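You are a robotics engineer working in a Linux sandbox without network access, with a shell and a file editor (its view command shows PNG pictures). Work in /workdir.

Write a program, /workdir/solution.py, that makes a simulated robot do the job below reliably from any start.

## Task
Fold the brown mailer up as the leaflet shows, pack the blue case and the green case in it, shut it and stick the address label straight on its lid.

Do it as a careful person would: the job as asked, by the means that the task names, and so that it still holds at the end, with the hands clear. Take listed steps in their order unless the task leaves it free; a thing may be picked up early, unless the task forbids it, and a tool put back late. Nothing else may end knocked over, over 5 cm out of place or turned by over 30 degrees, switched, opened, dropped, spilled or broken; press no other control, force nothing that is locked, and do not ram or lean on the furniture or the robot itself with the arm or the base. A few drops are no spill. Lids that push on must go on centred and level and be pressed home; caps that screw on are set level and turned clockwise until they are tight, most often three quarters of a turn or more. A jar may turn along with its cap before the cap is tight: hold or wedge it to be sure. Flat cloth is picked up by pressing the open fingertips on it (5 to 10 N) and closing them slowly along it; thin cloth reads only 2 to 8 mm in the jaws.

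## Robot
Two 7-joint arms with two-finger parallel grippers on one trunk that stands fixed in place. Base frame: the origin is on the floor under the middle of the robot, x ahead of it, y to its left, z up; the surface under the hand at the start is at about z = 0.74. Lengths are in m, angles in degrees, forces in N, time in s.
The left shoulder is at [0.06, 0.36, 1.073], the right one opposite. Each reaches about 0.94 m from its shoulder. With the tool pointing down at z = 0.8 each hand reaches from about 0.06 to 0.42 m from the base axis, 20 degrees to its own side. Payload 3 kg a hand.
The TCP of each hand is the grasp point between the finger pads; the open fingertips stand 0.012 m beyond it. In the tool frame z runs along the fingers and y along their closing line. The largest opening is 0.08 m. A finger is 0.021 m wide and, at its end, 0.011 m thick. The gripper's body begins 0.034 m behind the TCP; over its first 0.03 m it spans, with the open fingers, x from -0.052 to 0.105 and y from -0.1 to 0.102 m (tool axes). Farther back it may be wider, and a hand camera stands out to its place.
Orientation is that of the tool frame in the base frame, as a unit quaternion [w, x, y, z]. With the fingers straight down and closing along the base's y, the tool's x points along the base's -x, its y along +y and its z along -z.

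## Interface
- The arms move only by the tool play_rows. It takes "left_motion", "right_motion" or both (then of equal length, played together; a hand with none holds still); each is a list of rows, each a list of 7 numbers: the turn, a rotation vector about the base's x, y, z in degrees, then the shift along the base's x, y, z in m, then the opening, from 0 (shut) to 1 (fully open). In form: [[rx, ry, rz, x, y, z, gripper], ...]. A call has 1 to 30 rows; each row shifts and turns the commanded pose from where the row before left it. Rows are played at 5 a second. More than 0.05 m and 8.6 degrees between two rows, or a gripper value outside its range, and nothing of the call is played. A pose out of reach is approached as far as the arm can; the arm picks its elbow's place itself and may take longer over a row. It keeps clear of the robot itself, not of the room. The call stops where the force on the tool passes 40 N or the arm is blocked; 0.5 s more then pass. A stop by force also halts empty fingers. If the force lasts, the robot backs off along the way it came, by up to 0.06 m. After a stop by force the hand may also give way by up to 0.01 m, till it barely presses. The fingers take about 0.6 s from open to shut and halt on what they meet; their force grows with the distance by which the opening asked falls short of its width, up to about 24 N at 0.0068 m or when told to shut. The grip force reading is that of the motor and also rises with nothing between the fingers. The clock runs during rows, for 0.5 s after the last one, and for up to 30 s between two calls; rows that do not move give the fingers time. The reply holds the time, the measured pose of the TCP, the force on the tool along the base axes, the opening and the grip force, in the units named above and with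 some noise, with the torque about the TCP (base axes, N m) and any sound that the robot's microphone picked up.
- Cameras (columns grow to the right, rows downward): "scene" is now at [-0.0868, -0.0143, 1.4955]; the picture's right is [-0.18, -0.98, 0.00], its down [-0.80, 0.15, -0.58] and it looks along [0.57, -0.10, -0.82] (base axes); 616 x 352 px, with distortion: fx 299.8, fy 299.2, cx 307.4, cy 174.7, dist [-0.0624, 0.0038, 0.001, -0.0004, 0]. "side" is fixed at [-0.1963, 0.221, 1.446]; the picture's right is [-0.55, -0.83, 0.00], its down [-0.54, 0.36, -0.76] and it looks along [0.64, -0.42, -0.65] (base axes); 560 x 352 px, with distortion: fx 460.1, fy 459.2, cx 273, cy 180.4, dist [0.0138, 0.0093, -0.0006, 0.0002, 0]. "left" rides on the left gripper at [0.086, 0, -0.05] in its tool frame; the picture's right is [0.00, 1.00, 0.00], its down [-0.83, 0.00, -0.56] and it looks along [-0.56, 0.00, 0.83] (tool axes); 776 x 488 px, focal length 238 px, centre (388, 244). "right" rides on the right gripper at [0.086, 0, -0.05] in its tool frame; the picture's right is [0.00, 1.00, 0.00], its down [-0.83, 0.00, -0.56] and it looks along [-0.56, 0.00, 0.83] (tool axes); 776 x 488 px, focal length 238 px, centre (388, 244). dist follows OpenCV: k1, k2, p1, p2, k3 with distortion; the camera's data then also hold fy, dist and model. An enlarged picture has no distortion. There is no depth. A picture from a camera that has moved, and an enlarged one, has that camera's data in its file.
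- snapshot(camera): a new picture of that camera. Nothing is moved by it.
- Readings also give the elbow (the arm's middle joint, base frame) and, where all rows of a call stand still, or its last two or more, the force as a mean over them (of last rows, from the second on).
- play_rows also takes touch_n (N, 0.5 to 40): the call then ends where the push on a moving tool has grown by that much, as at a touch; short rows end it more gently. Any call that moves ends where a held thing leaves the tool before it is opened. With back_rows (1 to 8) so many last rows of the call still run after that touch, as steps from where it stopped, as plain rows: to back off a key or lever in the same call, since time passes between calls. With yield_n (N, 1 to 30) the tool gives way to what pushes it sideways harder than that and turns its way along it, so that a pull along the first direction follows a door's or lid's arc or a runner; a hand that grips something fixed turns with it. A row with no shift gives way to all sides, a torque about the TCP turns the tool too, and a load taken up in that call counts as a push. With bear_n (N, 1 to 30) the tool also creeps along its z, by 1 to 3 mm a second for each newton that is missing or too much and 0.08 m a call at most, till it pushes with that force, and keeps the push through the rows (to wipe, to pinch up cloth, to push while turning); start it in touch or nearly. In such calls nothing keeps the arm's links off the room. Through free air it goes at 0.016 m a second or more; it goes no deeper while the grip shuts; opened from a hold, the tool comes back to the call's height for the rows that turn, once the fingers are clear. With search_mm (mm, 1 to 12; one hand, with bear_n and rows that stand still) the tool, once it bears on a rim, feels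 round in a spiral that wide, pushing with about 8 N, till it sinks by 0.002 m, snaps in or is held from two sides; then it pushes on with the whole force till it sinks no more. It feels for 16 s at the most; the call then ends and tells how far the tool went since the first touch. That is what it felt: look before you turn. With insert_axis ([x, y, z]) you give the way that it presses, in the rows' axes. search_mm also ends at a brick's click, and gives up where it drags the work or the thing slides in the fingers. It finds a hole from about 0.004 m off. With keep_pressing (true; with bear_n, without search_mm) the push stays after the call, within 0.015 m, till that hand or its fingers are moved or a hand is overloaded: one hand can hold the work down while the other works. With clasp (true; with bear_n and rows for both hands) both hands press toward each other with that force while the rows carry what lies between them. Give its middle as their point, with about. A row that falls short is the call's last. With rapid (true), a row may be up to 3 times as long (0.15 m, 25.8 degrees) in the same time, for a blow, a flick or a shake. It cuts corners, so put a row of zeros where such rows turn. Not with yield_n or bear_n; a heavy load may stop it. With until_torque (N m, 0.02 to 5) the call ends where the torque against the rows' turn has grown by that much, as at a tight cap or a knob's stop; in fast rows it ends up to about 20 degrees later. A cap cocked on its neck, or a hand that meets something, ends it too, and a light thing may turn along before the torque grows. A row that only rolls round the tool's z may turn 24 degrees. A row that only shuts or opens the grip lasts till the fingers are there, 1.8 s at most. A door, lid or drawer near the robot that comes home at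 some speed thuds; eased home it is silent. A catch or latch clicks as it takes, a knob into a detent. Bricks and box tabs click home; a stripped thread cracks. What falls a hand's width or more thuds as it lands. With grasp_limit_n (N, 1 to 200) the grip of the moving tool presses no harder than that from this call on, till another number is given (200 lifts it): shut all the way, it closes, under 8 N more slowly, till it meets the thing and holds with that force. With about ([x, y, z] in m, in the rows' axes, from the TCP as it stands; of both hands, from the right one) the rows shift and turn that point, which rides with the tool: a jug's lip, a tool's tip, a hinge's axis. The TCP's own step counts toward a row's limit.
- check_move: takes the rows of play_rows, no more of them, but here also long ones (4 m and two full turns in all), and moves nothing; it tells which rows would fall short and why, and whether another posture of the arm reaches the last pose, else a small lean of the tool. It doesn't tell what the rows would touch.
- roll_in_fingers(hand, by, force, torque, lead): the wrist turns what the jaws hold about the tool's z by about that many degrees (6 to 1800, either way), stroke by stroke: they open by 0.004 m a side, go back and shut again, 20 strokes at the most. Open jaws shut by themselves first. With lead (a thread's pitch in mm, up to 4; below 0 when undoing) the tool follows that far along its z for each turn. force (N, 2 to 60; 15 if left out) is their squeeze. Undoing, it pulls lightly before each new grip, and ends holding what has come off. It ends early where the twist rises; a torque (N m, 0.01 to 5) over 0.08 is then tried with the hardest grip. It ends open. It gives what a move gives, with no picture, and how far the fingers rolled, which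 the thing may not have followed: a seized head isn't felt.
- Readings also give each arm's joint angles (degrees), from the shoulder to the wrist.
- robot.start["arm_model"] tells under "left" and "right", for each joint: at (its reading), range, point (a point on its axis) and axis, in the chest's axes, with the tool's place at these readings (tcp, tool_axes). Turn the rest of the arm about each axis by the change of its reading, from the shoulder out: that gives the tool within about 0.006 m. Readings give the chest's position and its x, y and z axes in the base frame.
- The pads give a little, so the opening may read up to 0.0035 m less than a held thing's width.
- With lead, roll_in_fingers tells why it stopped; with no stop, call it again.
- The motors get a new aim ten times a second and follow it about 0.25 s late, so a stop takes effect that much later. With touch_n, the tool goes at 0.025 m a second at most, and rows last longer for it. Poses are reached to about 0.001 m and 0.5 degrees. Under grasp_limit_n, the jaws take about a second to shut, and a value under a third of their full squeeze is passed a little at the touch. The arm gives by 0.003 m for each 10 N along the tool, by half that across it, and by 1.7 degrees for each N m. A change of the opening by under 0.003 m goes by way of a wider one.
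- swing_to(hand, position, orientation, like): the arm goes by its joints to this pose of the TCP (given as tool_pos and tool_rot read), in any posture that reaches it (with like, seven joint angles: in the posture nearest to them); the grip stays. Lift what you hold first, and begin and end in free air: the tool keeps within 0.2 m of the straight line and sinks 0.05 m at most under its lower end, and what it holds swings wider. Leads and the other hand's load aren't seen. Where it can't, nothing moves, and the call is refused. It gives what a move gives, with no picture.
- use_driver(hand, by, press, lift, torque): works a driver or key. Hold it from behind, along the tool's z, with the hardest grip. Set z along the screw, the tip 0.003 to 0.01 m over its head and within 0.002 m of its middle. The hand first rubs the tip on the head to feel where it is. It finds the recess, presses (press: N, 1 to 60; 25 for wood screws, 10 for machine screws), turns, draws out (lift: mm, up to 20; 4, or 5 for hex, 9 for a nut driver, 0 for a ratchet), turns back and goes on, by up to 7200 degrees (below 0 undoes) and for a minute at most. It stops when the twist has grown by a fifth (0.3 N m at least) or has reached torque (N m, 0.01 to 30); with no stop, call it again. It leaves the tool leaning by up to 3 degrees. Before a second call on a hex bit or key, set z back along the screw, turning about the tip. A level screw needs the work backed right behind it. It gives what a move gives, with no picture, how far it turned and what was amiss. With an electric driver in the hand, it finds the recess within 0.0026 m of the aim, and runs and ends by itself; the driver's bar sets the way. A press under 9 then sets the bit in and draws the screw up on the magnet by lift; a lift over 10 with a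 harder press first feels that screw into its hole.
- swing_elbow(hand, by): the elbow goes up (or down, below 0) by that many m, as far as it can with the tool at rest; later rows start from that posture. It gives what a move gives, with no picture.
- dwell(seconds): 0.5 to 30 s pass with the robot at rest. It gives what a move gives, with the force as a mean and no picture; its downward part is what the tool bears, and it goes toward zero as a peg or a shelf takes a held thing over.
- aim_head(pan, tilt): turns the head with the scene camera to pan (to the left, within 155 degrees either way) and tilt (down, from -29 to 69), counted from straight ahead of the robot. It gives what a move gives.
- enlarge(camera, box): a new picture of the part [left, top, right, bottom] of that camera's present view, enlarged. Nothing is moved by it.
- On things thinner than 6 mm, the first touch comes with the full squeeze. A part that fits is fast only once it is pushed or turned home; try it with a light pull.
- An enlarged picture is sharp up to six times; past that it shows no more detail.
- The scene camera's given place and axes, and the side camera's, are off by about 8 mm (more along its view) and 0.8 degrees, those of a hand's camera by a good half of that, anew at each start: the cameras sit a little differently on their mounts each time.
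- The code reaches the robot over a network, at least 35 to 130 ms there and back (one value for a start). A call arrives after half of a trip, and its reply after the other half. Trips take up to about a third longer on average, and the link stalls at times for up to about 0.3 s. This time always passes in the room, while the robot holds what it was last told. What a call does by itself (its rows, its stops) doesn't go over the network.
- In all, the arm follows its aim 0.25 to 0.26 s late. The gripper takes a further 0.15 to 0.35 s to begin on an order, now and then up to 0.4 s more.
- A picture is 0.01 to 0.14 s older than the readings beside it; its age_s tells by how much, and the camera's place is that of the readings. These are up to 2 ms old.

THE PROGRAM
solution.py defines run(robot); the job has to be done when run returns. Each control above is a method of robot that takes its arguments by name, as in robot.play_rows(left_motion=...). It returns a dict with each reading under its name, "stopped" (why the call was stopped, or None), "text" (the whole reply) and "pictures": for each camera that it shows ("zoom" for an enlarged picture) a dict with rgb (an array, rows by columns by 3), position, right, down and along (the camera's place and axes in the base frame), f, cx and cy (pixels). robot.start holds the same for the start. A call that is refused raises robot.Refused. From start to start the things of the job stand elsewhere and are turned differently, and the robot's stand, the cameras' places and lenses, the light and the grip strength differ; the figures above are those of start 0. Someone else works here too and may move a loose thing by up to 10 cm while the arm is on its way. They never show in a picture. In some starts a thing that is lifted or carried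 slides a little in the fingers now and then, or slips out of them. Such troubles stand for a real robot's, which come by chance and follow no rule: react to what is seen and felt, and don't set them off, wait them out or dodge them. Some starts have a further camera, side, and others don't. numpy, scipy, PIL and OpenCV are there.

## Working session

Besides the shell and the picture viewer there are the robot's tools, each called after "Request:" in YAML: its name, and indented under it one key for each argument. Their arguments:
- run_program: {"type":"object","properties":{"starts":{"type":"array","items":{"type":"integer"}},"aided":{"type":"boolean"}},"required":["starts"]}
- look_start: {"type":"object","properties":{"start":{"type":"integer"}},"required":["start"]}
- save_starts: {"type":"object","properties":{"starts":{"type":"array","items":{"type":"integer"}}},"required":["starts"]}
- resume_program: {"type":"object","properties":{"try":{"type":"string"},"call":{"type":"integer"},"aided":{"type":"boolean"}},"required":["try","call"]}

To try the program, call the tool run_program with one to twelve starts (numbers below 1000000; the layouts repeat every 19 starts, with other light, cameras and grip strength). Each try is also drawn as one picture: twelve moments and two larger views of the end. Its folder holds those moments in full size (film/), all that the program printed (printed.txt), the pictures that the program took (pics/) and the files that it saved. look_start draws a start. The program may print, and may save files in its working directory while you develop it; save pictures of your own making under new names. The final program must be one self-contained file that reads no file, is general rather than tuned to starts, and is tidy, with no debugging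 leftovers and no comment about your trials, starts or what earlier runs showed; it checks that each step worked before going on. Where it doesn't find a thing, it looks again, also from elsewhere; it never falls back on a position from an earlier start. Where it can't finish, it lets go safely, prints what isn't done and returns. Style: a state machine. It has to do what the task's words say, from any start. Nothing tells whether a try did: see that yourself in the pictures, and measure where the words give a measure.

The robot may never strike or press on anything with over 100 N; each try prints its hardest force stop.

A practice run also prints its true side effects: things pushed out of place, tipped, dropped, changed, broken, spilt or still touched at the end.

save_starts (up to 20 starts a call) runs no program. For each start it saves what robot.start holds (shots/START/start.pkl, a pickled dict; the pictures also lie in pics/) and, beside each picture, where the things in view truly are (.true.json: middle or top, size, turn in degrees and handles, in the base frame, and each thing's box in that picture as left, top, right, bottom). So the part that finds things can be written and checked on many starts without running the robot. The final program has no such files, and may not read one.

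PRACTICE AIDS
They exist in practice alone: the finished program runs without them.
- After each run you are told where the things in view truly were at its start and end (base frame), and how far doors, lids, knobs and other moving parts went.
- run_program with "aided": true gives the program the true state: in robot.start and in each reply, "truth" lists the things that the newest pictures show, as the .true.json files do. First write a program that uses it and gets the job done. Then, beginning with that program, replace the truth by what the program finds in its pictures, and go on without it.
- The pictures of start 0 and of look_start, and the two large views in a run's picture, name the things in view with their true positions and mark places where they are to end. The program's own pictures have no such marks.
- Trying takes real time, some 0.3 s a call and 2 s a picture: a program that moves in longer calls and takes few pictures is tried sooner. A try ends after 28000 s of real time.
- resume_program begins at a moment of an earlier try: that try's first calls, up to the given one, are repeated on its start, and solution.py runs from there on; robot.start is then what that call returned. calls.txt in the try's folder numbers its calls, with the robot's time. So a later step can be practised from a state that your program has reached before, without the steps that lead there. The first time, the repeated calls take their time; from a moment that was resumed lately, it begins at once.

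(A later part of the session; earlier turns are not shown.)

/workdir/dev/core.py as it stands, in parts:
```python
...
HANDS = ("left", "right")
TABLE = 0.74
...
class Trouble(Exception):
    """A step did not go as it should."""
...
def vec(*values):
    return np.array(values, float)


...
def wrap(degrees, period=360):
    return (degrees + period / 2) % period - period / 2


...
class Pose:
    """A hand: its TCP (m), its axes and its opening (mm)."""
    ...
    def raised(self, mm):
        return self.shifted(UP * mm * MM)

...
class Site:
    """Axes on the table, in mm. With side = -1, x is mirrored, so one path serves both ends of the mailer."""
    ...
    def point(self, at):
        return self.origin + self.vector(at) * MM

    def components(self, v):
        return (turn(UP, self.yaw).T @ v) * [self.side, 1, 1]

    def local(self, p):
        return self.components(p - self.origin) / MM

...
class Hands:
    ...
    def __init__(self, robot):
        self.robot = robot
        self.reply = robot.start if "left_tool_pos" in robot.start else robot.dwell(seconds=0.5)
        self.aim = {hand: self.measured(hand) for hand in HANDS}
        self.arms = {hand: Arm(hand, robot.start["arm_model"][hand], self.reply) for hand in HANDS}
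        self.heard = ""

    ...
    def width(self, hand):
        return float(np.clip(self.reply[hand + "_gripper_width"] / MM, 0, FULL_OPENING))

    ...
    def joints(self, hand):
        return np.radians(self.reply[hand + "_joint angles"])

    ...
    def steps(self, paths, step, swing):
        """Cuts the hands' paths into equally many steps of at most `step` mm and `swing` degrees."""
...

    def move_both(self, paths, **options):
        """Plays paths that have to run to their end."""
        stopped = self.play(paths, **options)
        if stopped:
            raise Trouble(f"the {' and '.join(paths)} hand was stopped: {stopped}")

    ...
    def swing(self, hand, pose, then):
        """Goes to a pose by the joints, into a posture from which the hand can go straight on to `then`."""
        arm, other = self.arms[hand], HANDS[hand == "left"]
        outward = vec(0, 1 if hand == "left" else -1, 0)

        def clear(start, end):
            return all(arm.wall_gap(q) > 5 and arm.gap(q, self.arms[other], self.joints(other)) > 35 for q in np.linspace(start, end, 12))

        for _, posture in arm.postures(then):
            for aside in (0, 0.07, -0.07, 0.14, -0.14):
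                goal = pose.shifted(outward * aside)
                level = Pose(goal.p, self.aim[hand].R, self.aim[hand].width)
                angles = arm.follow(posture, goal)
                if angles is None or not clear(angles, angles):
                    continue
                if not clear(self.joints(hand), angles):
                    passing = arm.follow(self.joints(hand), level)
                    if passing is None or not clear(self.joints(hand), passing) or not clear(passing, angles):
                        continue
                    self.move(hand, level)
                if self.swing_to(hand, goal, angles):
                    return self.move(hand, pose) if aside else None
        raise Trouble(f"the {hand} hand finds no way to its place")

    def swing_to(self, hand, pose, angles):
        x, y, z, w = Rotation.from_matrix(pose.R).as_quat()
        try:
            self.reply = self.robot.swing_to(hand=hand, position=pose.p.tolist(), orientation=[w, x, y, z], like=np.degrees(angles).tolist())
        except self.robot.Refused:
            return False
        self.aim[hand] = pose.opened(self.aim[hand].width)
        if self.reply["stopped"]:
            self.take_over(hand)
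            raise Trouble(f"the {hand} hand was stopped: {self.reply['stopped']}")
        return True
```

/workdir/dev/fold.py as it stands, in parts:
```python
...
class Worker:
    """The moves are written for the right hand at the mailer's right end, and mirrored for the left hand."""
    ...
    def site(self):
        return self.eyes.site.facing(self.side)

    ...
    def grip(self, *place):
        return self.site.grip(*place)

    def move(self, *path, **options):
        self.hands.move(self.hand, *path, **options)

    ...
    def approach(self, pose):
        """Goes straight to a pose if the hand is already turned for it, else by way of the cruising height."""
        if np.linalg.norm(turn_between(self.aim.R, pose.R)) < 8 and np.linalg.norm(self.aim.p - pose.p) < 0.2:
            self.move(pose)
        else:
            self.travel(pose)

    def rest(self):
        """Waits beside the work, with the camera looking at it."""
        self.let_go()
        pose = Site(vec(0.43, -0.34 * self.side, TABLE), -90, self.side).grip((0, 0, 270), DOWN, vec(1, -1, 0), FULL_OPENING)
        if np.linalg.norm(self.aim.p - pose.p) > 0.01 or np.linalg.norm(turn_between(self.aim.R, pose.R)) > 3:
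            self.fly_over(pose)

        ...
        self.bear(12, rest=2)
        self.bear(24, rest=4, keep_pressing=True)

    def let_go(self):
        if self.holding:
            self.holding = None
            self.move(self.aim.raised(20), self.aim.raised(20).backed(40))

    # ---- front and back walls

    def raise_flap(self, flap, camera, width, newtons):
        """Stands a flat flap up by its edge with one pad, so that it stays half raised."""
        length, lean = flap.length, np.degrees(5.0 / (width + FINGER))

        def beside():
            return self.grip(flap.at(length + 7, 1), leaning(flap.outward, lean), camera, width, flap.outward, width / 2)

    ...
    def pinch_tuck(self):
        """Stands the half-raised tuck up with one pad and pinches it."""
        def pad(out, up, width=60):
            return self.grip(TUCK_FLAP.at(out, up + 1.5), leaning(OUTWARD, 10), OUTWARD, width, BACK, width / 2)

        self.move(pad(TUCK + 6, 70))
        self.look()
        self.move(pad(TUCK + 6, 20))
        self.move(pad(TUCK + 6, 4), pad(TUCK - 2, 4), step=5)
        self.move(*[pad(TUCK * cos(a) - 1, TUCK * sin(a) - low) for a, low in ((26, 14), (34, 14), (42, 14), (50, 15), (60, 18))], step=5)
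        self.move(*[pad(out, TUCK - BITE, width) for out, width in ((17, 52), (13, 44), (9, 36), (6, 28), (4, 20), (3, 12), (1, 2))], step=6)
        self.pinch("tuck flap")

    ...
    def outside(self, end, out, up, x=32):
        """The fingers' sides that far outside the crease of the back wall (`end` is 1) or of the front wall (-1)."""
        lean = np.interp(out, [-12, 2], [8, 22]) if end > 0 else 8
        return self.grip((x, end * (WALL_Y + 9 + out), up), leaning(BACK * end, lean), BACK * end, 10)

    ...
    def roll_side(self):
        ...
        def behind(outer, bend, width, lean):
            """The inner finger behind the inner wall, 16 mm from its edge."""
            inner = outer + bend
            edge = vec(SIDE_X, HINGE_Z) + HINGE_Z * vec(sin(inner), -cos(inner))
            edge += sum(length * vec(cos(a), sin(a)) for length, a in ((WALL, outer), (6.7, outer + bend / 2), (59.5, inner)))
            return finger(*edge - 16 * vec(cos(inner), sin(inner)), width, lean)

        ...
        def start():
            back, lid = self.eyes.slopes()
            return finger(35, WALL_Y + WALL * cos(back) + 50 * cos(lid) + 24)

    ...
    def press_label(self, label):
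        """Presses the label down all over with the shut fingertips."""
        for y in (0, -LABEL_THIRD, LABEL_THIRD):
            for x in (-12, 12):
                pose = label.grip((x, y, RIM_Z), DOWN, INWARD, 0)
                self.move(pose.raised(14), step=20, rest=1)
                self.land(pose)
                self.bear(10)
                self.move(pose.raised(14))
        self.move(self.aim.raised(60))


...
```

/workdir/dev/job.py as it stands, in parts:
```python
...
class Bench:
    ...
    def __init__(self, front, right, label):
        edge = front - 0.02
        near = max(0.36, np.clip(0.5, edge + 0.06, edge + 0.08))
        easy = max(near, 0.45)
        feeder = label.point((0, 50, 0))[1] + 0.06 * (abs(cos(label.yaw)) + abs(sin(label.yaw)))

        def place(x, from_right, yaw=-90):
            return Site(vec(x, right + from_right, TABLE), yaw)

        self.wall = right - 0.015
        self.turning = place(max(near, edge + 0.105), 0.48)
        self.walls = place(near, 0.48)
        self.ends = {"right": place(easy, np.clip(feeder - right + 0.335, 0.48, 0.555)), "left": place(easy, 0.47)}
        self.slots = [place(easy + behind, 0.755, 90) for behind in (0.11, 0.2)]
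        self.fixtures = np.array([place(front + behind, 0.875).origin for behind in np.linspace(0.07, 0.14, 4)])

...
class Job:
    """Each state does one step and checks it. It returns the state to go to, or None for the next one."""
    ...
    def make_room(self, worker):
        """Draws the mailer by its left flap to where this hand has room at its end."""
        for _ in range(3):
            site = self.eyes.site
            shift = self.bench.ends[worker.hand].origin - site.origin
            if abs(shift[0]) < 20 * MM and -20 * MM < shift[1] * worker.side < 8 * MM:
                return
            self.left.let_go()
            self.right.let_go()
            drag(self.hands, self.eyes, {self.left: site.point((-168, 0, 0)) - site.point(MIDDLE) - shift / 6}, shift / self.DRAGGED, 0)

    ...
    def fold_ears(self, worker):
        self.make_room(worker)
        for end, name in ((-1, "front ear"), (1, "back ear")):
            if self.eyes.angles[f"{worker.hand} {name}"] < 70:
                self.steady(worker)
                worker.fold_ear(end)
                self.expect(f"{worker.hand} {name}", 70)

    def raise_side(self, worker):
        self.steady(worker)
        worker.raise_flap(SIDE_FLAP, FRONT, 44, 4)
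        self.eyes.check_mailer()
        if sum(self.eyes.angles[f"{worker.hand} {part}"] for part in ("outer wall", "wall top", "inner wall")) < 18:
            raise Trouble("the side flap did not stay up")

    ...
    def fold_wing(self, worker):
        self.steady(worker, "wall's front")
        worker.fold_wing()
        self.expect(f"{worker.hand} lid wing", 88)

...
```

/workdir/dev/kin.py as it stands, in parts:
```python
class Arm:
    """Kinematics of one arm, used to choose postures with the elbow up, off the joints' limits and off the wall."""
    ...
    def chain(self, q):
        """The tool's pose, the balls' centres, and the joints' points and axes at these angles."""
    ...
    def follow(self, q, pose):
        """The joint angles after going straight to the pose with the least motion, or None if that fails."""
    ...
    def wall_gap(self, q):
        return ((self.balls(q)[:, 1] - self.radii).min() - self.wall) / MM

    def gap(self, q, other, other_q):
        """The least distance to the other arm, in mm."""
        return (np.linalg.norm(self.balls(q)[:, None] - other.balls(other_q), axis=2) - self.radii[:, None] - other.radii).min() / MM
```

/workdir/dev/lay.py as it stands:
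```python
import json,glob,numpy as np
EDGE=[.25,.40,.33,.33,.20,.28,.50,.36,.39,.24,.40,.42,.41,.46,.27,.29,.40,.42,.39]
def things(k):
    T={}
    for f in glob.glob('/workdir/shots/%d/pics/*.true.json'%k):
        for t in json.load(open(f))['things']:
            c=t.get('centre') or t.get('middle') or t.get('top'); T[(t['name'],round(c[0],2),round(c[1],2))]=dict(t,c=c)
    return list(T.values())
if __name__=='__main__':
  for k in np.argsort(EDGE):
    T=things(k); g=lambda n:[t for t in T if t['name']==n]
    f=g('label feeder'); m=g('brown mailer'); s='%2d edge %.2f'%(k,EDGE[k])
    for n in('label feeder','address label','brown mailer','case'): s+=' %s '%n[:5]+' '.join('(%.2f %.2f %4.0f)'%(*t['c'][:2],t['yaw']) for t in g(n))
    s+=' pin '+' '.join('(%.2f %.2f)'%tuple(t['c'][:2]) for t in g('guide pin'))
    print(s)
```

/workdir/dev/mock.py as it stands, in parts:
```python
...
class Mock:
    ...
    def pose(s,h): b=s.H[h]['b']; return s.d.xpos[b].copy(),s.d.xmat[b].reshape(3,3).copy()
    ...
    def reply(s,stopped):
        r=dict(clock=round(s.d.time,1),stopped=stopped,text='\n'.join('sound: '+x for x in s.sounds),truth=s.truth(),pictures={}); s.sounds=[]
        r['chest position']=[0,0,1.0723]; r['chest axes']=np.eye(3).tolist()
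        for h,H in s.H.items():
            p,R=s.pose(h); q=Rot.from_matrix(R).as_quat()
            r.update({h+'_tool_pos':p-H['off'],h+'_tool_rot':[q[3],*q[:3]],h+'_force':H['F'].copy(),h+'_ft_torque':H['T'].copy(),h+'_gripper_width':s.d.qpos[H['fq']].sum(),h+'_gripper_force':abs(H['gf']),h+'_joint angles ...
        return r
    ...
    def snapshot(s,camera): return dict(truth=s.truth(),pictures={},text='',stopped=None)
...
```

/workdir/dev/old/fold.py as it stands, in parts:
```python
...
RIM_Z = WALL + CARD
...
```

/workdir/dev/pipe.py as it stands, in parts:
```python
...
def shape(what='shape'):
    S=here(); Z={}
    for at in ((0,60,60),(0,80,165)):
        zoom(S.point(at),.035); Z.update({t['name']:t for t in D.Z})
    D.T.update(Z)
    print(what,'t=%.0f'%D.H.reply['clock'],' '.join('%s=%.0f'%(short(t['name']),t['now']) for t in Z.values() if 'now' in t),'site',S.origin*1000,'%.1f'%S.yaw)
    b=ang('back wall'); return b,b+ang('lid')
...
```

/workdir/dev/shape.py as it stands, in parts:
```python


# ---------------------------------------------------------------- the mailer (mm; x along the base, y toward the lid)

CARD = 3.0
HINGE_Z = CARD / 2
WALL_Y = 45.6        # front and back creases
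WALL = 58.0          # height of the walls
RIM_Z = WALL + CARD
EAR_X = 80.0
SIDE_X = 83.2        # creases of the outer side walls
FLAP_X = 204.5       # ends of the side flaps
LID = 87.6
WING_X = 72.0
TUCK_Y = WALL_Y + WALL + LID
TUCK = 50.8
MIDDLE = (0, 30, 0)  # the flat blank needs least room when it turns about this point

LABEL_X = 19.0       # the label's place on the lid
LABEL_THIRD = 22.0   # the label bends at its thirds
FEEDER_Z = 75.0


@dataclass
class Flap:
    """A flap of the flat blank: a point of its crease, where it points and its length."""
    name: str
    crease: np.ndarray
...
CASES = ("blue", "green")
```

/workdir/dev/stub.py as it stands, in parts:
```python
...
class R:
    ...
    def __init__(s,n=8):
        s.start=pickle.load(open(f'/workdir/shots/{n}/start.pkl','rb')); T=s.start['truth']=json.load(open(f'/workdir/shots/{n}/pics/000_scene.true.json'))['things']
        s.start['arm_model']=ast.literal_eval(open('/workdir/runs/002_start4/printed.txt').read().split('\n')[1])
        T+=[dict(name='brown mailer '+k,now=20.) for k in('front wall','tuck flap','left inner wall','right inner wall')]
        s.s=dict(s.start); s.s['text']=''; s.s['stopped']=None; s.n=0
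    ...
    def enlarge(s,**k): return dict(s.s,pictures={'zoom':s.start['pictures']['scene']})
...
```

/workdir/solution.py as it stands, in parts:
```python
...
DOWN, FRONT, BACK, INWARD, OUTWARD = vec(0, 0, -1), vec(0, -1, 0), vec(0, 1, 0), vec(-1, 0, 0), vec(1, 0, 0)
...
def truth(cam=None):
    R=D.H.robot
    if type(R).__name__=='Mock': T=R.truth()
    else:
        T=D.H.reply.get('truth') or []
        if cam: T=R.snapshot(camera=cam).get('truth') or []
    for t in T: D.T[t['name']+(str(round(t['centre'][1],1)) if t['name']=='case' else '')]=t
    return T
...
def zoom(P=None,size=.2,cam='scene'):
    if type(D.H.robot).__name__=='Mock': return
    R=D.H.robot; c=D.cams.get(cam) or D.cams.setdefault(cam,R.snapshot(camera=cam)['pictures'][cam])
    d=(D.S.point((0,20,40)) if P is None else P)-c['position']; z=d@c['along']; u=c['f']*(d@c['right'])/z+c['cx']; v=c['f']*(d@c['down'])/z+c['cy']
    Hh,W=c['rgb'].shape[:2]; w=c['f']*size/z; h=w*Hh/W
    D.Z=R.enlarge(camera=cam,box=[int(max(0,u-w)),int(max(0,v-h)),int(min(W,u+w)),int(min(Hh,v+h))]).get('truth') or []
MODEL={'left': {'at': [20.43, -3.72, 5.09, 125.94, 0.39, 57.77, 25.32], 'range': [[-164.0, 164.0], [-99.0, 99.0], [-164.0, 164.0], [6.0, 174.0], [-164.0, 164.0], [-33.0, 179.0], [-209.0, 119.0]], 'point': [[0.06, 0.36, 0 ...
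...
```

```bash
cd /workdir/dev; ls ../runs/057_start8/pics | sed -n 9,24p | tr '\n' ' '; grep -n "snapshot\|enlarge" ../runs/057_start8/calls.txt | head -8; cat ../runs/057_start8/pics/*zoom.json | head -c 600; echo; cat > dbg.py <<'EOF'


import sys,pickle
np.set_printoptions(precision=1,suppress=True,linewidth=220)
class D: log=None; state=''; looks=[]; n=0; pics=[]; told={}
def log(*a):
    D.log=D.log or open('log.txt','w'); print(*a,file=D.log,flush=True)
def short(n): return {'lid':'lid','tuck flap':'tuck'}.get(n,''.join(w[0] for w in n.split()))
def angs(A): return ' '.join('%s=%.0f'%(short(k),v) for k,v in A.items() if abs(v)>2)
PARTS=['front wall','back wall','lid','tuck flap']+[h+' '+p for h in HANDS for p in('front ear','back ear','outer wall','wall top','inner wall','lid wing')]
class Spy:
    def __init__(s,r): s.r=r; s.start=r.start; s.Refused=r.Refused; s.last=r.start
    def __getattr__(s,n):
        def f(**k):
            D.n+=1; fr=sys._getframe(1); names=[]
            while fr and fr.f_code.co_name!='run':
                if fr.f_code.co_name not in('move','move_both','play','swing_to','<lambda>','<listcomp>'): names.append('%s:%d'%(fr.f_code.co_name,fr.f_lineno))
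                fr=fr.f_back
            try: r=getattr(s.r,n)(**k)
            except s.r.Refused as e: log(D.n,n,names[:2],'REFUSED',str(e)[:300]); raise
            if n in('snapshot','enlarge'): return r
            s.last=r; S=getattr(getattr(D,'E',None),'site',None) or Site(vec(0,0,.74),0); t='%d t%.0f %s'%(D.n,r['clock'],'<'.join(names[:2]))
            for h in HANDS:
                if h+'_motion' in k or k.get('hand')==h or r['stopped']:
                    t+=' %s p%s F%s w%.1f'%(h[0].upper(),S.local(np.array(r[h+'_tool_pos'])).round().astype(int),S.components(np.array(r[h+'_force'])).round().astype(int),r[h+'_gripper_width']*1000)
                    if n=='swing_to' or r['stopped'] or r[h+'_joint angles'][3]>163: t+=' q%s'%np.round(r[h+'_joint angles']).astype(int)
            extra=[l[:260] for l in r['text'].split('\n') if l and not l.startswith(('clock','left_','right_','chest','head','truth'))]
            extra=[l for l in extra if r['stopped'] or any(w in l for w in('heard','reach','short','meet','itself'))]
            log(t,*extra); return r
        return f
class TruthEyes:
    def __init__(s,robot,hands):
        s.robot,s.hands=robot,hands; s.site=None; s.A={p:0. for p in PARTS}; s.fresh=set(); s.cases={}; s.where={}; s.scene=robot.start['pictures'].get('scene'); D.E=s
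        s.angles=type('A',(),{'__getitem__':lambda _,k:s.angle(k)})()
    def shot(s,cam,P=None,size=.25):
        if P is None: r=s.robot.snapshot(camera=cam)
        else:
            s.scene=c=s.scene or s.robot.snapshot(camera='scene')['pictures']['scene']
            d=P-c['position']; z=d@c['along']; u=c['f']*(d@c['right'])/z+c['cx']; v=c['f']*(d@c['down'])/z+c['cy']; Hh,W=c['rgb'].shape[:2]; w=c['f']*size/z; h=w*Hh/W
            r=s.robot.enlarge(camera=cam,box=[int(max(0,u-w)),int(max(0,v-h)),int(min(W,u+w)),int(min(Hh,v+h))])
        D.pics.append((D.n,next(iter(r['pictures'])))); return r.get('truth') or []
    def record(s,kind,T):
        D.looks.append(dict(kind=kind,state=D.state,by=sys._getframe(3).f_code.co_name,pics=D.pics,truth=T,reply={k:v for k,v in s.hands.reply.items() if k not in('pictures','truth','text')},site=s.site and (s.site.origin,s.site.yaw),angles=dict(s.A),fresh=set(s.fresh))); D.pics=[]
    def take(s,T):
        N={t['name'][13:]:t for t in T if t['name'].startswith('brown mailer')}
        for k,t in N.items():
            if 'now' in t: s.A[k]=t['now']; s.fresh.add(k); s.where[k]=vec(*t['centre'])
        return N
    def angle(s,k):
        if k not in s.fresh and k in s.where:
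            s.take(s.shot('scene',s.where[k],.03)); D.pics=[]
            if k not in s.fresh: log('STALE',k)
        return s.A[k]
    def check_mailer(s):
        s.fresh=set(); T=s.shot('left')+s.shot('right')+(s.shot('scene',s.site.point((0,30,50)),.32) if s.site else s.shot('scene')); N=s.take(T)
        if '' not in N: T+=s.shot('scene',s.site.point((0,0,0)),.04); N=s.take(T)
        if '' in N:
            t=N['']; c=vec(*t['centre']); yaw=t['yaw']; ys=[yaw]
            for k,a in(('left inner wall',180),('right inner wall',0),('tuck flap',90)):
                if k in N and abs(s.A[k.replace('inner','outer').replace('tuck flap','back wall')])<3:
                    d=vec(*N[k]['pivot'])-c; ys+=[yaw+wrap(np.degrees(np.arctan2(d[1],d[0]))-a-yaw)]*2
            s.site=Site(vec(c[0],c[1],TABLE),np.mean(ys)); s.tilt=t['tilt']
        else: log('NO BASE')
        s.record('mailer',T); log('   look %.0f %.0f yaw %.1f tilt %.0f'%(*s.site.origin[:2]*1000,s.site.yaw,s.tilt),angs(s.A),'stale:',' '.join(short(k) for k in PARTS if k not in s.fresh))
    def slopes(s): return s.angle('back wall'),s.angle('back wall')+s.angle('lid')
    def things(s,T,name): return [Site(vec(*t['centre'][:2],TABLE),t['yaw']) for t in {tuple(t['centre']):t for t in T if t['name']==name}.values()]
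    def survey(s):
        s.check_mailer(); T=D.looks[-1]['truth']+s.robot.start['truth']; c=s.things(T,'case')
        if len(c)<2: T+=s.shot('scene',vec(s.site.origin[0],.15,TABLE),.3); c=s.things(T,'case')
        s.cases=dict(zip(CASES,c)); s.label=s.things(T,'address label')[0]
        k=min(LAYOUTS,key=lambda k:np.linalg.norm(s.label.origin[:2]-k[2:])); return k[0],k[1],s.label
    def find_case(s,colour):
        T=s.shot('left')+s.shot('scene',vec(.6,.1,TABLE),.4); c=s.things(T,'case'); other=s.cases[CASES[colour==CASES[0]]]
        c=[x for x in c if np.linalg.norm(x.origin-other.origin)>.02]; s.record('case',T)
        if c: s.cases[colour]=c[0]
        log('   case',colour,s.cases[colour].origin*1000,s.cases[colour].yaw,len(c)); return s.cases[colour]
    def check_packed(s,colour):
        s.check_mailer(); T=[t for t in D.looks[-1]['truth'] if t['name']=='case']
        print('  cases',{(*s.site.local(vec(*t['centre'])).round().tolist(),round(wrap(t['yaw']-s.site.yaw,180)),t['tilt']) for t in T}); s.cases[colour]=min(s.things(T,'case'),key=lambda x:np.linalg.norm(x.origin-s.site.origin))
    def find_label(s):
        T=s.shot('right')+s.shot('scene',s.label.point((0,0,75)),.15); s.label=(s.things(T,'address label') or [s.label])[0]; s.record('label',T); return s.label
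    def find_stuck_label(s):
        s.check_mailer(); T=D.looks[-1]['truth']; t=[t for t in T if t['name']=='address label']
        if not t: raise Trouble('no label')
        print('  label',s.site.local(vec(*t[0]['centre'])),wrap(t[0]['yaw']-s.site.yaw),t[0]['tilt']); return s.things(t,'address label')[0]
def run(robot):
    if 'arm_model' not in robot.start: robot.start['arm_model']=MODEL
    global Eyes
    if TRUTH: Eyes=TruthEyes
    job=Job(Spy(robot)); D.E=job.eyes; D.model=robot.start['arm_model']
    def told(state,f):
        def g():
            D.state=state.name; log('=====',state.name,'call',D.n)
            try: return f()
            finally:
                A=getattr(job.eyes,'A',None) or job.eyes.angles; S=job.eyes.site
                print('%s t%.0f #%d'%(state.name,job.hands.reply['clock'],D.n),'@%.0f %.0f %.0f'%(*S.origin[:2]*1000,S.yaw) if S else '',angs({k:v for k,v in A.items() if abs(v-D.told.get(k,0))>3}))
                D.told.update({k:v for k,v in A.items() if abs(v-D.told.get(k,0))>3})
                pickle.dump(dict(looks=D.looks,model=D.model),open('looks.pkl','wb'))
        return g
    job.steps={k:told(k,f) for k,f in job.steps.items()}
    tweak(job); job.run()
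def tweak(job): pass
TRUTH=True
EOF
python - <<'EOF'
import pickle,sys
from lay import things
M=pickle.load(open('p/mats.pkl','rb'))
L=[tuple(round(float(v),3) for v in (*M[k],*[t for t in things(k) if t['name']=='address label'][0]['c'][:2])) for k in range(19)]
old=open('old/dbg.py').read(); m=[l for l in old.split('\n') if l.startswith('MODEL=')][0]
open('consts.py','w').write('LAYOUTS=%s\n%s\n'%(L,m))
EOF
cat > mk.sh <<'EOF'
#!/bin/bash
cd /workdir/dev; cat core.py kin.py shape.py fold.py $(ls eyes.py 2>/dev/null) job.py dbg.py consts.py "$@" > ../solution.py
python -m pyflakes ../solution.py 2>/dev/null | grep -v redefinition; python -c "compile(open('/workdir/solution.py').read(),'s','exec')"
EOF
python -c "import pyflakes"; ./mk.sh; wc ../solution.py
```

```text
001_scene.json 001_scene.png 006_scene.json 006_scene.png 007_zoom.json 007_zoom.png 1:1 0.2 s snapshot
5:5 7.6 s snapshot
6:6 7.7 s enlarge
{"position": [-0.0785, -0.0158, 1.5068], "right": [-0.1814, -0.9834, 0.0], "down": [-0.7177, 0.1324, -0.6836], "along": [0.6723, -0.1241, -0.7298], "f": 1478.5, "cx": 318.6, "cy": 129.4, "age_s": 0.019}
 1238  6569 60520 ../solution.pyTraceback (most recent call last):
  File "<string>", line 1, in <module>
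    import pyflakes
ModuleNotFoundError: No module named 'pyflakes'
```

```bash
cd /workdir/dev; cat > stub.py <<'EOF'
"""kinematic dry run of the whole job: python stub.py layouts"""
import pickle,sys,io,contextlib,multiprocessing as mp,traceback
from lay import things
for f in('core.py','kin.py','shape.py','fold.py','job.py','consts.py'): exec(compile(open('/workdir/dev/'+f).read(),f,'exec'))
def caller():
    fr=sys._getframe(2); out=[]
    while fr: out.append(fr.f_code.co_name); fr=fr.f_back
    return out
class R:
    class Refused(Exception): pass
    def __init__(s,k):
        s.start=st=dict(pickle.load(open(f'/workdir/shots/{k}/start.pkl','rb'))); st['arm_model']=MODEL; s.s=dict(st,text='',stopped=None); s.A={h:Arm(h,MODEL[h],st) for h in HANDS}; s.notes={}; s.t=0
        s.q={h:np.radians(st[h+'_joint angles']) for h in HANDS}; s.P={h:s.A[h].chain(s.q[h])[0] for h in HANDS}; s.w={h:.08 for h in HANDS}; s.wall=LAYOUTS[k][1]-.015; s.A['right'].wall=s.wall; s.out()
    def out(s):
        for h in HANDS:
            q=Rotation.from_matrix(s.P[h].R).as_quat(); s.s.update({h+'_tool_pos':s.P[h].p,h+'_tool_rot':[q[3],*q[:3]],h+'_gripper_width':s.w[h],h+'_joint angles':np.degrees(s.q[h]),h+'_force':[0,0,24*(getattr(s,'keep',0)==h)]})
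        return dict(s.s)
    def note(s,what,v,h):
        c=caller(); n=[x for x in c if x in vars(Worker) and x not in('move','bear','land','carry','travel','approach','fly_over') or x=='drag']; k=(G.state[:8],h[0],n[0] if n else '',what); s.notes[k]=min(s.notes.get(k,999),v)
    def check(s,h):
        o=HANDS[h=='left']; g=s.A[h].gap(s.q[h],s.A[o],s.q[o]); w=s.A[h].wall_gap(s.q[h]); q4=np.degrees(s.q[h][3])
        if g<12: s.note('gap',g,h)
        if w<3: s.note('wall',w,h)
        if q4>165: s.note('q4',-q4,h)
    def play_rows(s,**k):
        c=caller(); s.s['text']='click' if 'latch_side' in c else ''
        for h in HANDS:
            rows=k.get(h+'_motion',[]); assert len(rows)<=30
            if rows: s.t+=(.2*len(rows)+.6)/(1+('left_motion' in k and 'right_motion' in k))
            if rows and getattr(s,'keep',0)==h: s.keep=0
            if rows and k.get('keep_pressing'): s.keep=h
            for r in rows:
                assert np.linalg.norm(r[:3])<=8.6 and np.linalg.norm(r[3:6])<=0.05 and 0<=r[6]<=1,r
                s.P[h]=Pose(s.P[h].p+r[3:6],Rotation.from_rotvec(r[:3],degrees=True).as_matrix()@s.P[h].R,0); s.w[h]=max(r[6]*.08,.051 if {'take_case','carry'}&set(c) else .002)
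                q=s.A[h].follow(s.q[h],s.P[h])
                if q is None: s.note('REACH',0,h)
                else: s.q[h]=q
                s.check(h)
        return s.out()
    def swing_to(s,hand,position,orientation,like):
        s.t+=3; a=s.q[hand]
        for q in np.linspace(a,np.radians(like),10): s.q[hand]=q; s.check(hand)
        if abs(a-s.q[hand]).max()>np.radians(150): s.note('bigswing',-np.degrees(abs(a-s.q[hand]).max()),hand)
        s.P[hand]=Pose(vec(*position),Rotation.from_quat([*orientation[1:],orientation[0]]).as_matrix(),0); return s.out()
class G: state=''
class Eyes:
    def __init__(s,r,h):
        T=things(G.k); g=lambda n:[Site(vec(*t['c'][:2],TABLE),t['yaw']) for t in T if t['name']==n]
        s.site=g('brown mailer')[0]; s.cases=dict(zip(CASES,g('case'))); s.label=g('address label')[0]; G.E=s; s.n=0
        s.angles=type('A',(),{'__getitem__':lambda _,k:(95 if 'expect' in caller() or 'raise_side' in caller() else 30 if k=='tuck flap' else 0)})()
    def check_mailer(s): s.n+=1
    def slopes(s): return 84,92
    def survey(s): return *LAYOUTS[G.k][:2],s.label
    def find_case(s,c): G.c=c; return s.cases[c]
    def check_packed(s,c): pass
    def find_label(s): return s.label
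    def find_stuck_label(s): return Site(s.site.point((19,0,0)),s.site.yaw)
_drag=drag
def drag(hands,eyes,places,shift,by):
    _drag(hands,eyes,places,shift,by); m=eyes.site.point(MIDDLE)+shift*.73; yaw=eyes.site.yaw+by*.73; eyes.site=Site(m-Site(m*0,yaw).point(MIDDLE),yaw)
_park=Worker.park_case
def park(s,place,o): _park(s,place,o); G.E.cases[G.c]=place
Worker.park_case=park
def one(k):
    G.k=k; r=R(k); o=io.StringIO()
    with contextlib.redirect_stdout(o):
        try:
            job=Job(r)
            def told(st,f):
                def g(): G.state=st.name; return f()
                return g
            job.steps={k:told(k,f) for k,f in job.steps.items()}; job.run()
        except Exception: traceback.print_exc(file=o)
    return '%d t%.0f looks %d %s\n    %s'%(k,r.t,G.E.n,o.getvalue().strip()[:700],'; '.join('%s %.0f'%(' '.join(a),abs(v) if a[3] in('q4','bigswing') else v) for a,v in r.notes.items()))
with mp.Pool(2) as p:
    for s in p.imap(one,eval(sys.argv[1])): print(s,flush=True)
EOF
time python stub.py "[8,0,6,16]"
```

```text
8 t394 looks 30 Trouble folding the left ears in: the right hand finds no way to its place
Trouble folding the left ears in: the right hand finds no way to its place
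Trouble folding the left ears in: the right hand finds no way to its place
Trouble folding the left ears in: the right hand finds no way to its place
Not done: folding the left ears in; raising the left side; rolling the left side in; packing the cases; folding the lid's left wing; folding the lid's right wing; creasing the tuck; shutting the lid; sticking the label on; pressing the label down
    FRONT_WA r crease_wall bigswing 193; RIGHT_EA r fold_ear q4 167; LEFT_EAR l drag gap -30; LEFT_EAR r hold gap -27; LEFT_EAR l draw_off gap -27; LEFT_EAR r draw_off gap -27; LEFT_EAR l rest gap -27; LEFT_EAR r rest gap -20
0 t727 looks 59 The mailer is folded, packed, shut and labelled.
    ARRANGE r drag q4 168; FRONT_FL r rest q4 166; FRONT_FL r raise_flap q4 171; FRONT_FL r raise_flap REACH 0; TUCK_FLA r raise_flap q4 171; BACK_WAL r draw_back_wall q4 169; FRONT_WA r crease_wall bigswing 186; FRONT_WA r crease_wall q4 165; RIGHT_EA r fold_ear q4 169; LEFT_EAR l fold_ear q4 168; LABEL r lay_label bigswing 195; PRESS r press_label wall -7; PRESS r rest wall -39; PRESS r draw_off wall -60
6 t402 looks 32 Trouble folding the left ears in: the right hand finds no way to its place
Trouble folding the left ears in: the right hand finds no way to its place
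Trouble folding the left ears in: the right hand finds no way to its place
Trouble folding the left ears in: the right hand finds no way to its place
Not done: folding the left ears in; raising the left side; rolling the left side in; packing the cases; folding the lid's left wing; folding the lid's right wing; creasing the tuck; shutting the lid; sticking the label on; pressing the label down
    TUCK_FLA r raise_flap REACH 0; BACK_WAL r pinch_tuck REACH 0; BACK_WAL r pinch REACH 0; BACK_WAL r draw_back_wall REACH 0; BACK_WAL r crease_wall REACH 0; FRONT_WA r crease_wall bigswing 196; RIGHT_WA r roll_side wall 3; LEFT_EAR l drag gap 8
16 t419 looks 32 Trouble folding the left ears in: the right hand finds no way to its place
Trouble folding the left ears in: the right hand finds no way to its place
Trouble folding the left ears in: the right hand finds no way to its place
Trouble folding the left ears in: the right hand finds no way to its place
Not done: folding the left ears in; raising the left side; rolling the left side in; packing the cases; folding the lid's left wing; folding the lid's right wing; creasing the tuck; shutting the lid; sticking the label on; pressing the label down
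    FRONT_WA r crease_wall bigswing 200; LEFT_EAR l drag gap -34; LEFT_EAR r hold gap -31; LEFT_EAR l draw_off gap -31; LEFT_EAR r draw_off gap -31; LEFT_EAR l rest gap -31; LEFT_EAR r rest gap -24
real	0m38.570s
user	1m7.044s
sys	0m0.398s
```

```bash
cd /workdir/dev; python - <<'EOF'
s=open('job.py').read()
s=s.replace('''        self.walls = place(near, 0.48)
''','''        self.walls = place(near, max(feeder - right + 0.23, np.interp(near, [0.36, 0.43, 0.5, 0.55], [0.55, 0.48, 0.48, 0.43])),
                           np.interp(near, [0.5, 0.55], [-90, -98]))
''')
s=s.replace('''            self.left.let_go()
            self.right.let_go()
            drag(''','''            self.left.let_go()
            self.right.rest()
            drag(''')
open('job.py','w').write(s)
s=open('fold.py').read()
s=s.replace('''                pose = label.grip((x, y, RIM_Z), DOWN, INWARD, 0)
                self.move(pose.raised(14), step=20, rest=1)
''','''                pose = label.grip((x, y, RIM_Z), DOWN, OUTWARD, 0)
                self.approach(pose.raised(25))
''').replace("                self.move(pose.raised(14))\n","                self.move(pose.raised(25))\n")
open('fold.py','w').write(s)
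s=open('stub.py').read()
s=s.replace("if abs(a-s.q[hand]).max()>np.radians(150)","if abs(a-s.q[hand])[:6].max()>np.radians(130)").replace("o.getvalue().strip()[:700]","o.getvalue().strip()[:110].replace('The mailer is folded, packed, shut and labelled.','ok')").replace("%s\\n    %s'","%s  %s'").replace("if q4>165","if q4>166")
open('stub.py','w').write(s)
EOF
time python stub.py "range(19)"
```

```text
0 t760 looks 61 ok  ARRANGE r drag q4 168; FRONT_WA l drag q4 167; RIGHT_EA r fold_ear q4 169; LEFT_EAR l fold_ear q4 168; LABEL r lay_label bigswing 195
1 t748 looks 61 ok  RIGHT_WA r roll_side wall -3; SHUT r tuck_in REACH 0
2 t728 looks 59 ok  RIGHT_EA r fold_ear q4 171; RIGHT_EA r fold_ear REACH 0; RIGHT_WA r roll_side wall -24; LEFT_EAR l fold_ear q4 169; LABEL r lay_label bigswing 137
3 t770 looks 63 ok  RIGHT_EA r fold_ear q4 170; RIGHT_WA r roll_side wall 1; LEFT_EAR l fold_ear q4 169; LABEL r lay_label bigswing 188
4 t747 looks 57 Trouble pressing the label down: the right hand finds no way to its place
Trouble pressing the label down: the  TUCK_FLA l hold q4 167; FRONT_WA l drag q4 169; RIGHT_EA r fold_ear q4 171; LEFT_EAR l fold_ear q4 169; LABEL r lay_label wall 2; PRESS r press_label wall -21; PRESS r draw_off wall -21
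5 t163 looks 9 Trouble raising the tuck flap: the right hand finds no way to its place
Trouble raising the tuck flap: the rig  TUCK_FLA r raise_flap wall -73; TUCK_FLA r draw_off wall -73; TUCK_FLA r rest wall -47
6 t712 looks 57 ok  RIGHT_WA r roll_side wall 2; PACK l pack_case REACH 0; PACK l take_case REACH 0; SHUT r tuck_in REACH 0; LABEL r take_label REACH 0; LABEL r take_label bigswing 155
7 t776 looks 63 ok  RIGHT_EA r fold_ear q4 170; PACK l pack_case REACH 0; PACK l take_case REACH 0; LABEL r lay_label bigswing 200; LABEL r lay_label REACH 0; PRESS r press_label REACH 0
8 t722 looks 55 Trouble pressing the label down: the right hand finds no way to its place
Trouble pressing the label down: the  RIGHT_EA r fold_ear q4 167; PACK l pack_case REACH 0; LEFT_WIN l fold_wing REACH 0; SHUT r tuck_in REACH 0; LABEL r take_label REACH 0; LABEL r take_label bigswing 192; LABEL r lay_label bigswing 176; PRESS r press_label wall -12; PRESS r draw_off wall -12
9 t765 looks 61 ok  ARRANGE r drag q4 171; ARRANGE r drag REACH 0; FRONT_FL r raise_flap q4 171; TUCK_FLA r raise_flap q4 168; BACK_WAL r draw_back_wall q4 169; RIGHT_EA r fold_ear q4 169; SHUT r tuck_in REACH 0; LABEL r take_label REACH 0; LABEL r lay_label bigswing 295
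10 t713 looks 57 ok  PACK l pack_case REACH 0; PACK l take_case REACH 0; SHUT r tuck_in REACH 0; LABEL r take_label REACH 0
11 t722 looks 59 ok  RIGHT_WA r roll_side wall -12; LABEL r take_label bigswing 130; LABEL r lay_label bigswing 201
12 t730 looks 59 ok  RIGHT_EA r fold_ear q4 167; RIGHT_WA r roll_side wall -17; LEFT_EAR l fold_ear q4 166; LABEL r lay_label bigswing 192
13 t742 looks 61 ok  PACK l pack_case REACH 0; PACK l take_case REACH 0; SHUT r tuck_in REACH 0
14 t207 looks 13 Trouble raising the tuck flap: the right hand finds no way to its place
Trouble raising the tuck flap: the rig  ARRANGE r drag q4 169; FRONT_FL r raise_flap q4 167; FRONT_FL r raise_flap REACH 0; TUCK_FLA r raise_flap wall -66; TUCK_FLA r draw_off wall -66; TUCK_FLA r rest wall -41
15 t805 looks 63 Trouble pressing the label down: the right hand finds no way to its place
Trouble pressing the label down: the  CLEAR l take_case REACH 0; FRONT_FL r raise_flap q4 169; FRONT_FL r raise_flap REACH 0; TUCK_FLA r raise_flap q4 167; BACK_WAL r draw_back_wall q4 168; FRONT_WA r crease_wall q4 170; RIGHT_EA r fold_ear q4 169; LABEL r lay_label bigswing 217; PRESS r press_label wall -10; PRESS r draw_off wall -10
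16 t748 looks 57 Trouble pressing the label down: the right hand finds no way to its place
Trouble pressing the label down: the  SHUT r tuck_in REACH 0; LABEL r lay_label bigswing 168; LABEL r lay_label wall -13; PRESS r press_label wall -26; PRESS r draw_off wall -26
17 t737 looks 59 ok  RIGHT_WA r roll_side wall 2; PACK l take_case REACH 0; SHUT r tuck_in REACH 0
18 t707 looks 57 ok  RIGHT_EA r fold_ear q4 168; LEFT_EAR l fold_ear q4 166; LABEL r lay_label bigswing 187
real	2m40.082s
user	5m14.902s
sys	0m0.308s
```

```bash
cd /workdir/dev; python - <<'EOF'
s=open('stub.py').read()
s=s.replace("s.notes[k]=min(s.notes.get(k,999),v)","""
        if V and k not in s.notes and what!='q4':
            fr=sys._getframe(1); ls=[]
            while fr: ls+=['%s:%d'%(fr.f_code.co_name,fr.f_lineno)]*(fr.f_code.co_filename=='fold.py' and fr.f_code.co_name!='move'); fr=fr.f_back
            G.v.append('     ! %s %s %s q%s p%s'%(k,round(v),ls[:3],np.degrees(s.q[h]).round().astype(int),(s.P[h].p*1000).round().astype(int)))
        s.notes[k]=min(s.notes.get(k,999),v)""").replace("; \n","\n")
s=s.replace("        s.t+=3; a=s.q[hand]\n","        s.t+=3; a=s.q[hand]\n        if G.state.startswith(V): G.v.append('   %s %s swing %s'%(G.state,hand,np.degrees(np.radians(like)).round().astype(int)))\n")
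s=s.replace("class G: state=''","class G: state=''\nV=tuple(sys.argv[2].split(',')) if len(sys.argv)>2 else ()").replace("G.k=k; r=R(k)","G.k=k; G.v=[]; r=R(k)")
s=s.replace("    return '%d t","    if V: return '\\n'.join([str(k)]+G.v)\n    return '%d t")
open('stub.py','w').write(s)
EOF
python stub.py "[5,2,8,10]" TUCK_FLAP,FRONT_FLAP,RIGHT_EARS,RIGHT_FLAP,LABEL,PRESS | cut -c1-200
```

```text
5
   FRONT_FLAP right swing [-23 -31  26 154  16  55 -55]
   FRONT_FLAP left swing [-72  35 104 150 -19  25 -46]
   FRONT_FLAP right swing [ 15 -37  40 160  25  50 -56]
   TUCK_FLAP left swing [   7  -26   25  159   57   45 -103]
     ! ('TUCK_FLA', 'r', 'raise_flap', 'wall') -15 ['fly_over:48', 'travel:52', 'raise_flap:122'] q[-79  35 124 159 -44  49  -7] p[304 -85 951]
     ! ('TUCK_FLA', 'r', 'draw_off', 'wall') -42 ['draw_off:75'] q[-81  41 129 157 -42  57  -8] p[304 -85 992]
   TUCK_FLAP left swing [-23 -31  26 154  16  55 -54]
     ! ('TUCK_FLA', 'r', 'rest', 'wall') -47 ['fly_over:48', 'rest:67'] q[-77  43 150 115 -24 102 -13] p[ 290  -84 1312]
2
   FRONT_FLAP right swing [-23 -31  26 154  16  55 -54]
   FRONT_FLAP left swing [-69  31  99 144  -9  26 -56]
   FRONT_FLAP right swing [  5 -29  44 154  23  47 -60]
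   TUCK_FLAP left swing [-88  48 107 156 -33  33 -43]
   TUCK_FLAP right swing [  7  29  28  92 -12  65 -52]
   RIGHT_EARS right swing [ 11 -27   8 169  92  64  41]
     ! ('RIGHT_EA', 'r', 'fold_ear', 'REACH') 0 ['fly_over:49', 'travel:52', 'approach:60'] q[  7 -28   4 171  84  67  41] p[ 336 -191  992]
   RIGHT_FLAP right swing [ -9 -20  28 150  19  48   5]
     ! ('RIGHT_WA', 'r', 'roll_side', 'wall') 2 ['roll_side:245'] q[-29  25  40 155   4   3   4] p[ 442 -226  776]
   LABEL left swing [-23 -31  26 154  16  55 -54]
   LABEL right swing [ 20  13 -15 133 130  -9 -22]
   LABEL right swing [138  31 -85 153  36   9 114]
     ! ('LABEL', 'r', 'lay_label', 'bigswing') -137 ['lay_label:440'] q[138  31 -85 153  36   9 114] p[ 561 -379  921]
   PRESS right swing [  9  -3  30 134   2  49 -52]
   PRESS right swing [-23 -31  26 154  16  55 -54]
8
   FRONT_FLAP right swing [-23 -31  26 154  16  55 -54]
   FRONT_FLAP left swing [-27  21  66 126  12  28 -66]
   FRONT_FLAP right swing [-15 -34  49 156  31  49 -82]
   TUCK_FLAP left swing [-63  28  95 142  -5  25 -57]
   TUCK_FLAP right swing [ -1  32  27  88 -13  67 -61]
   RIGHT_EARS right swing [-26 -26  25 167  80  82  37]
   RIGHT_FLAP right swing [-11 -16  28 147  17  47   4]
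     ! ('PACK', 'l', 'pack_case', 'REACH') 0 ['carry:293', 'pack_case:310'] q[ 95  41 -71 127  57  50 116] p[537 125 886]
     ! ('LEFT_WIN', 'l', 'fold_wing', 'REACH') 0 ['fly_over:48', 'travel:52', 'approach:60'] q[ 95  41 -71 127  57  50 116] p[415 -83 918]
     ! ('SHUT', 'r', 'tuck_in', 'REACH') 0 ['tuck_in:395'] q[  78   38  -59  130 -120  -30   65] p[ 439 -150  823]
   LABEL left swing [-23 -31  26 154  16  55 -55]
     ! ('LABEL', 'r', 'take_label', 'REACH') 0 ['take_label:424'] q[  78   38  -59  130 -120  -30   65] p[ 441 -150  927]
   LABEL right swing [-21  17  16 132  73   3 -13]
     ! ('LABEL', 'r', 'take_label', 'bigswing') -192 ['take_label:425'] q[-21  17  16 132  73   3 -13] p[ 441 -150  992]
   LABEL right swing [ -71   18  104  150  -78   42 -171]
     ! ('LABEL', 'r', 'lay_label', 'bigswing') -176 ['lay_label:440'] q[ -71   18  104  150  -78   42 -171] p[ 640 -436  921]
     ! ('PRESS', 'r', 'press_label', 'wall') -1 ['fly_over:48', 'travel:52', 'approach:60'] q[ -46   53   83  124  -46   83 -206] p[ 460 -131  914]
     ! ('PRESS', 'r', 'draw_off', 'wall') -12 ['draw_off:75'] q[ -50   53   93  120  -41   92 -206] p[ 460 -131  992]
   PRESS right swing [  1  -7  29 138   5  48 -63]
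   PRESS left swing [-23 -31  26 154  16  55 -55]
   PRESS right swing [-23 -31  26 154  16  55 -54]
10
   FRONT_FLAP right swing [-23 -31  26 154  16  55 -55]
   FRONT_FLAP left swing [-48  21  79 132  12  30 -72]
   FRONT_FLAP right swing [  5 -18  34 149  11  44 -59]
   TUCK_FLAP left swing [-78  32 102 146  -7  30 -62]
   TUCK_FLAP right swing [  7  39  26  77 -15  72 -56]
   RIGHT_EARS right swing [ -5 -22  19 165  90  70  39]
   RIGHT_FLAP right swing [ -3 -10  27 142  13  46  15]
     ! ('PACK', 'l', 'pack_case', 'REACH') 0 ['carry:293', 'pack_case:310'] q[ 35  15 -18 130  10  35 115] p[568 204 887]
     ! ('PACK', 'l', 'take_case', 'REACH') 0 ['fly_over:48', 'take_case:278'] q[ 35  15 -18 130  10  35 115] p[423  -9 918]
     ! ('SHUT', 'r', 'tuck_in', 'REACH') 0 ['tuck_in:395'] q[  88   45  -62  124 -117  -30   75] p[447 -78 823]
   LABEL left swing [-23 -31  26 154  16  55 -54]
     ! ('LABEL', 'r', 'take_label', 'REACH') 0 ['take_label:424'] q[  88   45  -62  124 -117  -30   75] p[449 -78 927]
   LABEL right swing [   2   14   -4  135  -70   13 -176]
   LABEL right swing [129  28 -80 150  30   7 115]
   PRESS right swing [  7   1  30 130  -1  49 -52]
   PRESS right swing [-23 -31  26 154  16  55 -55]
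```

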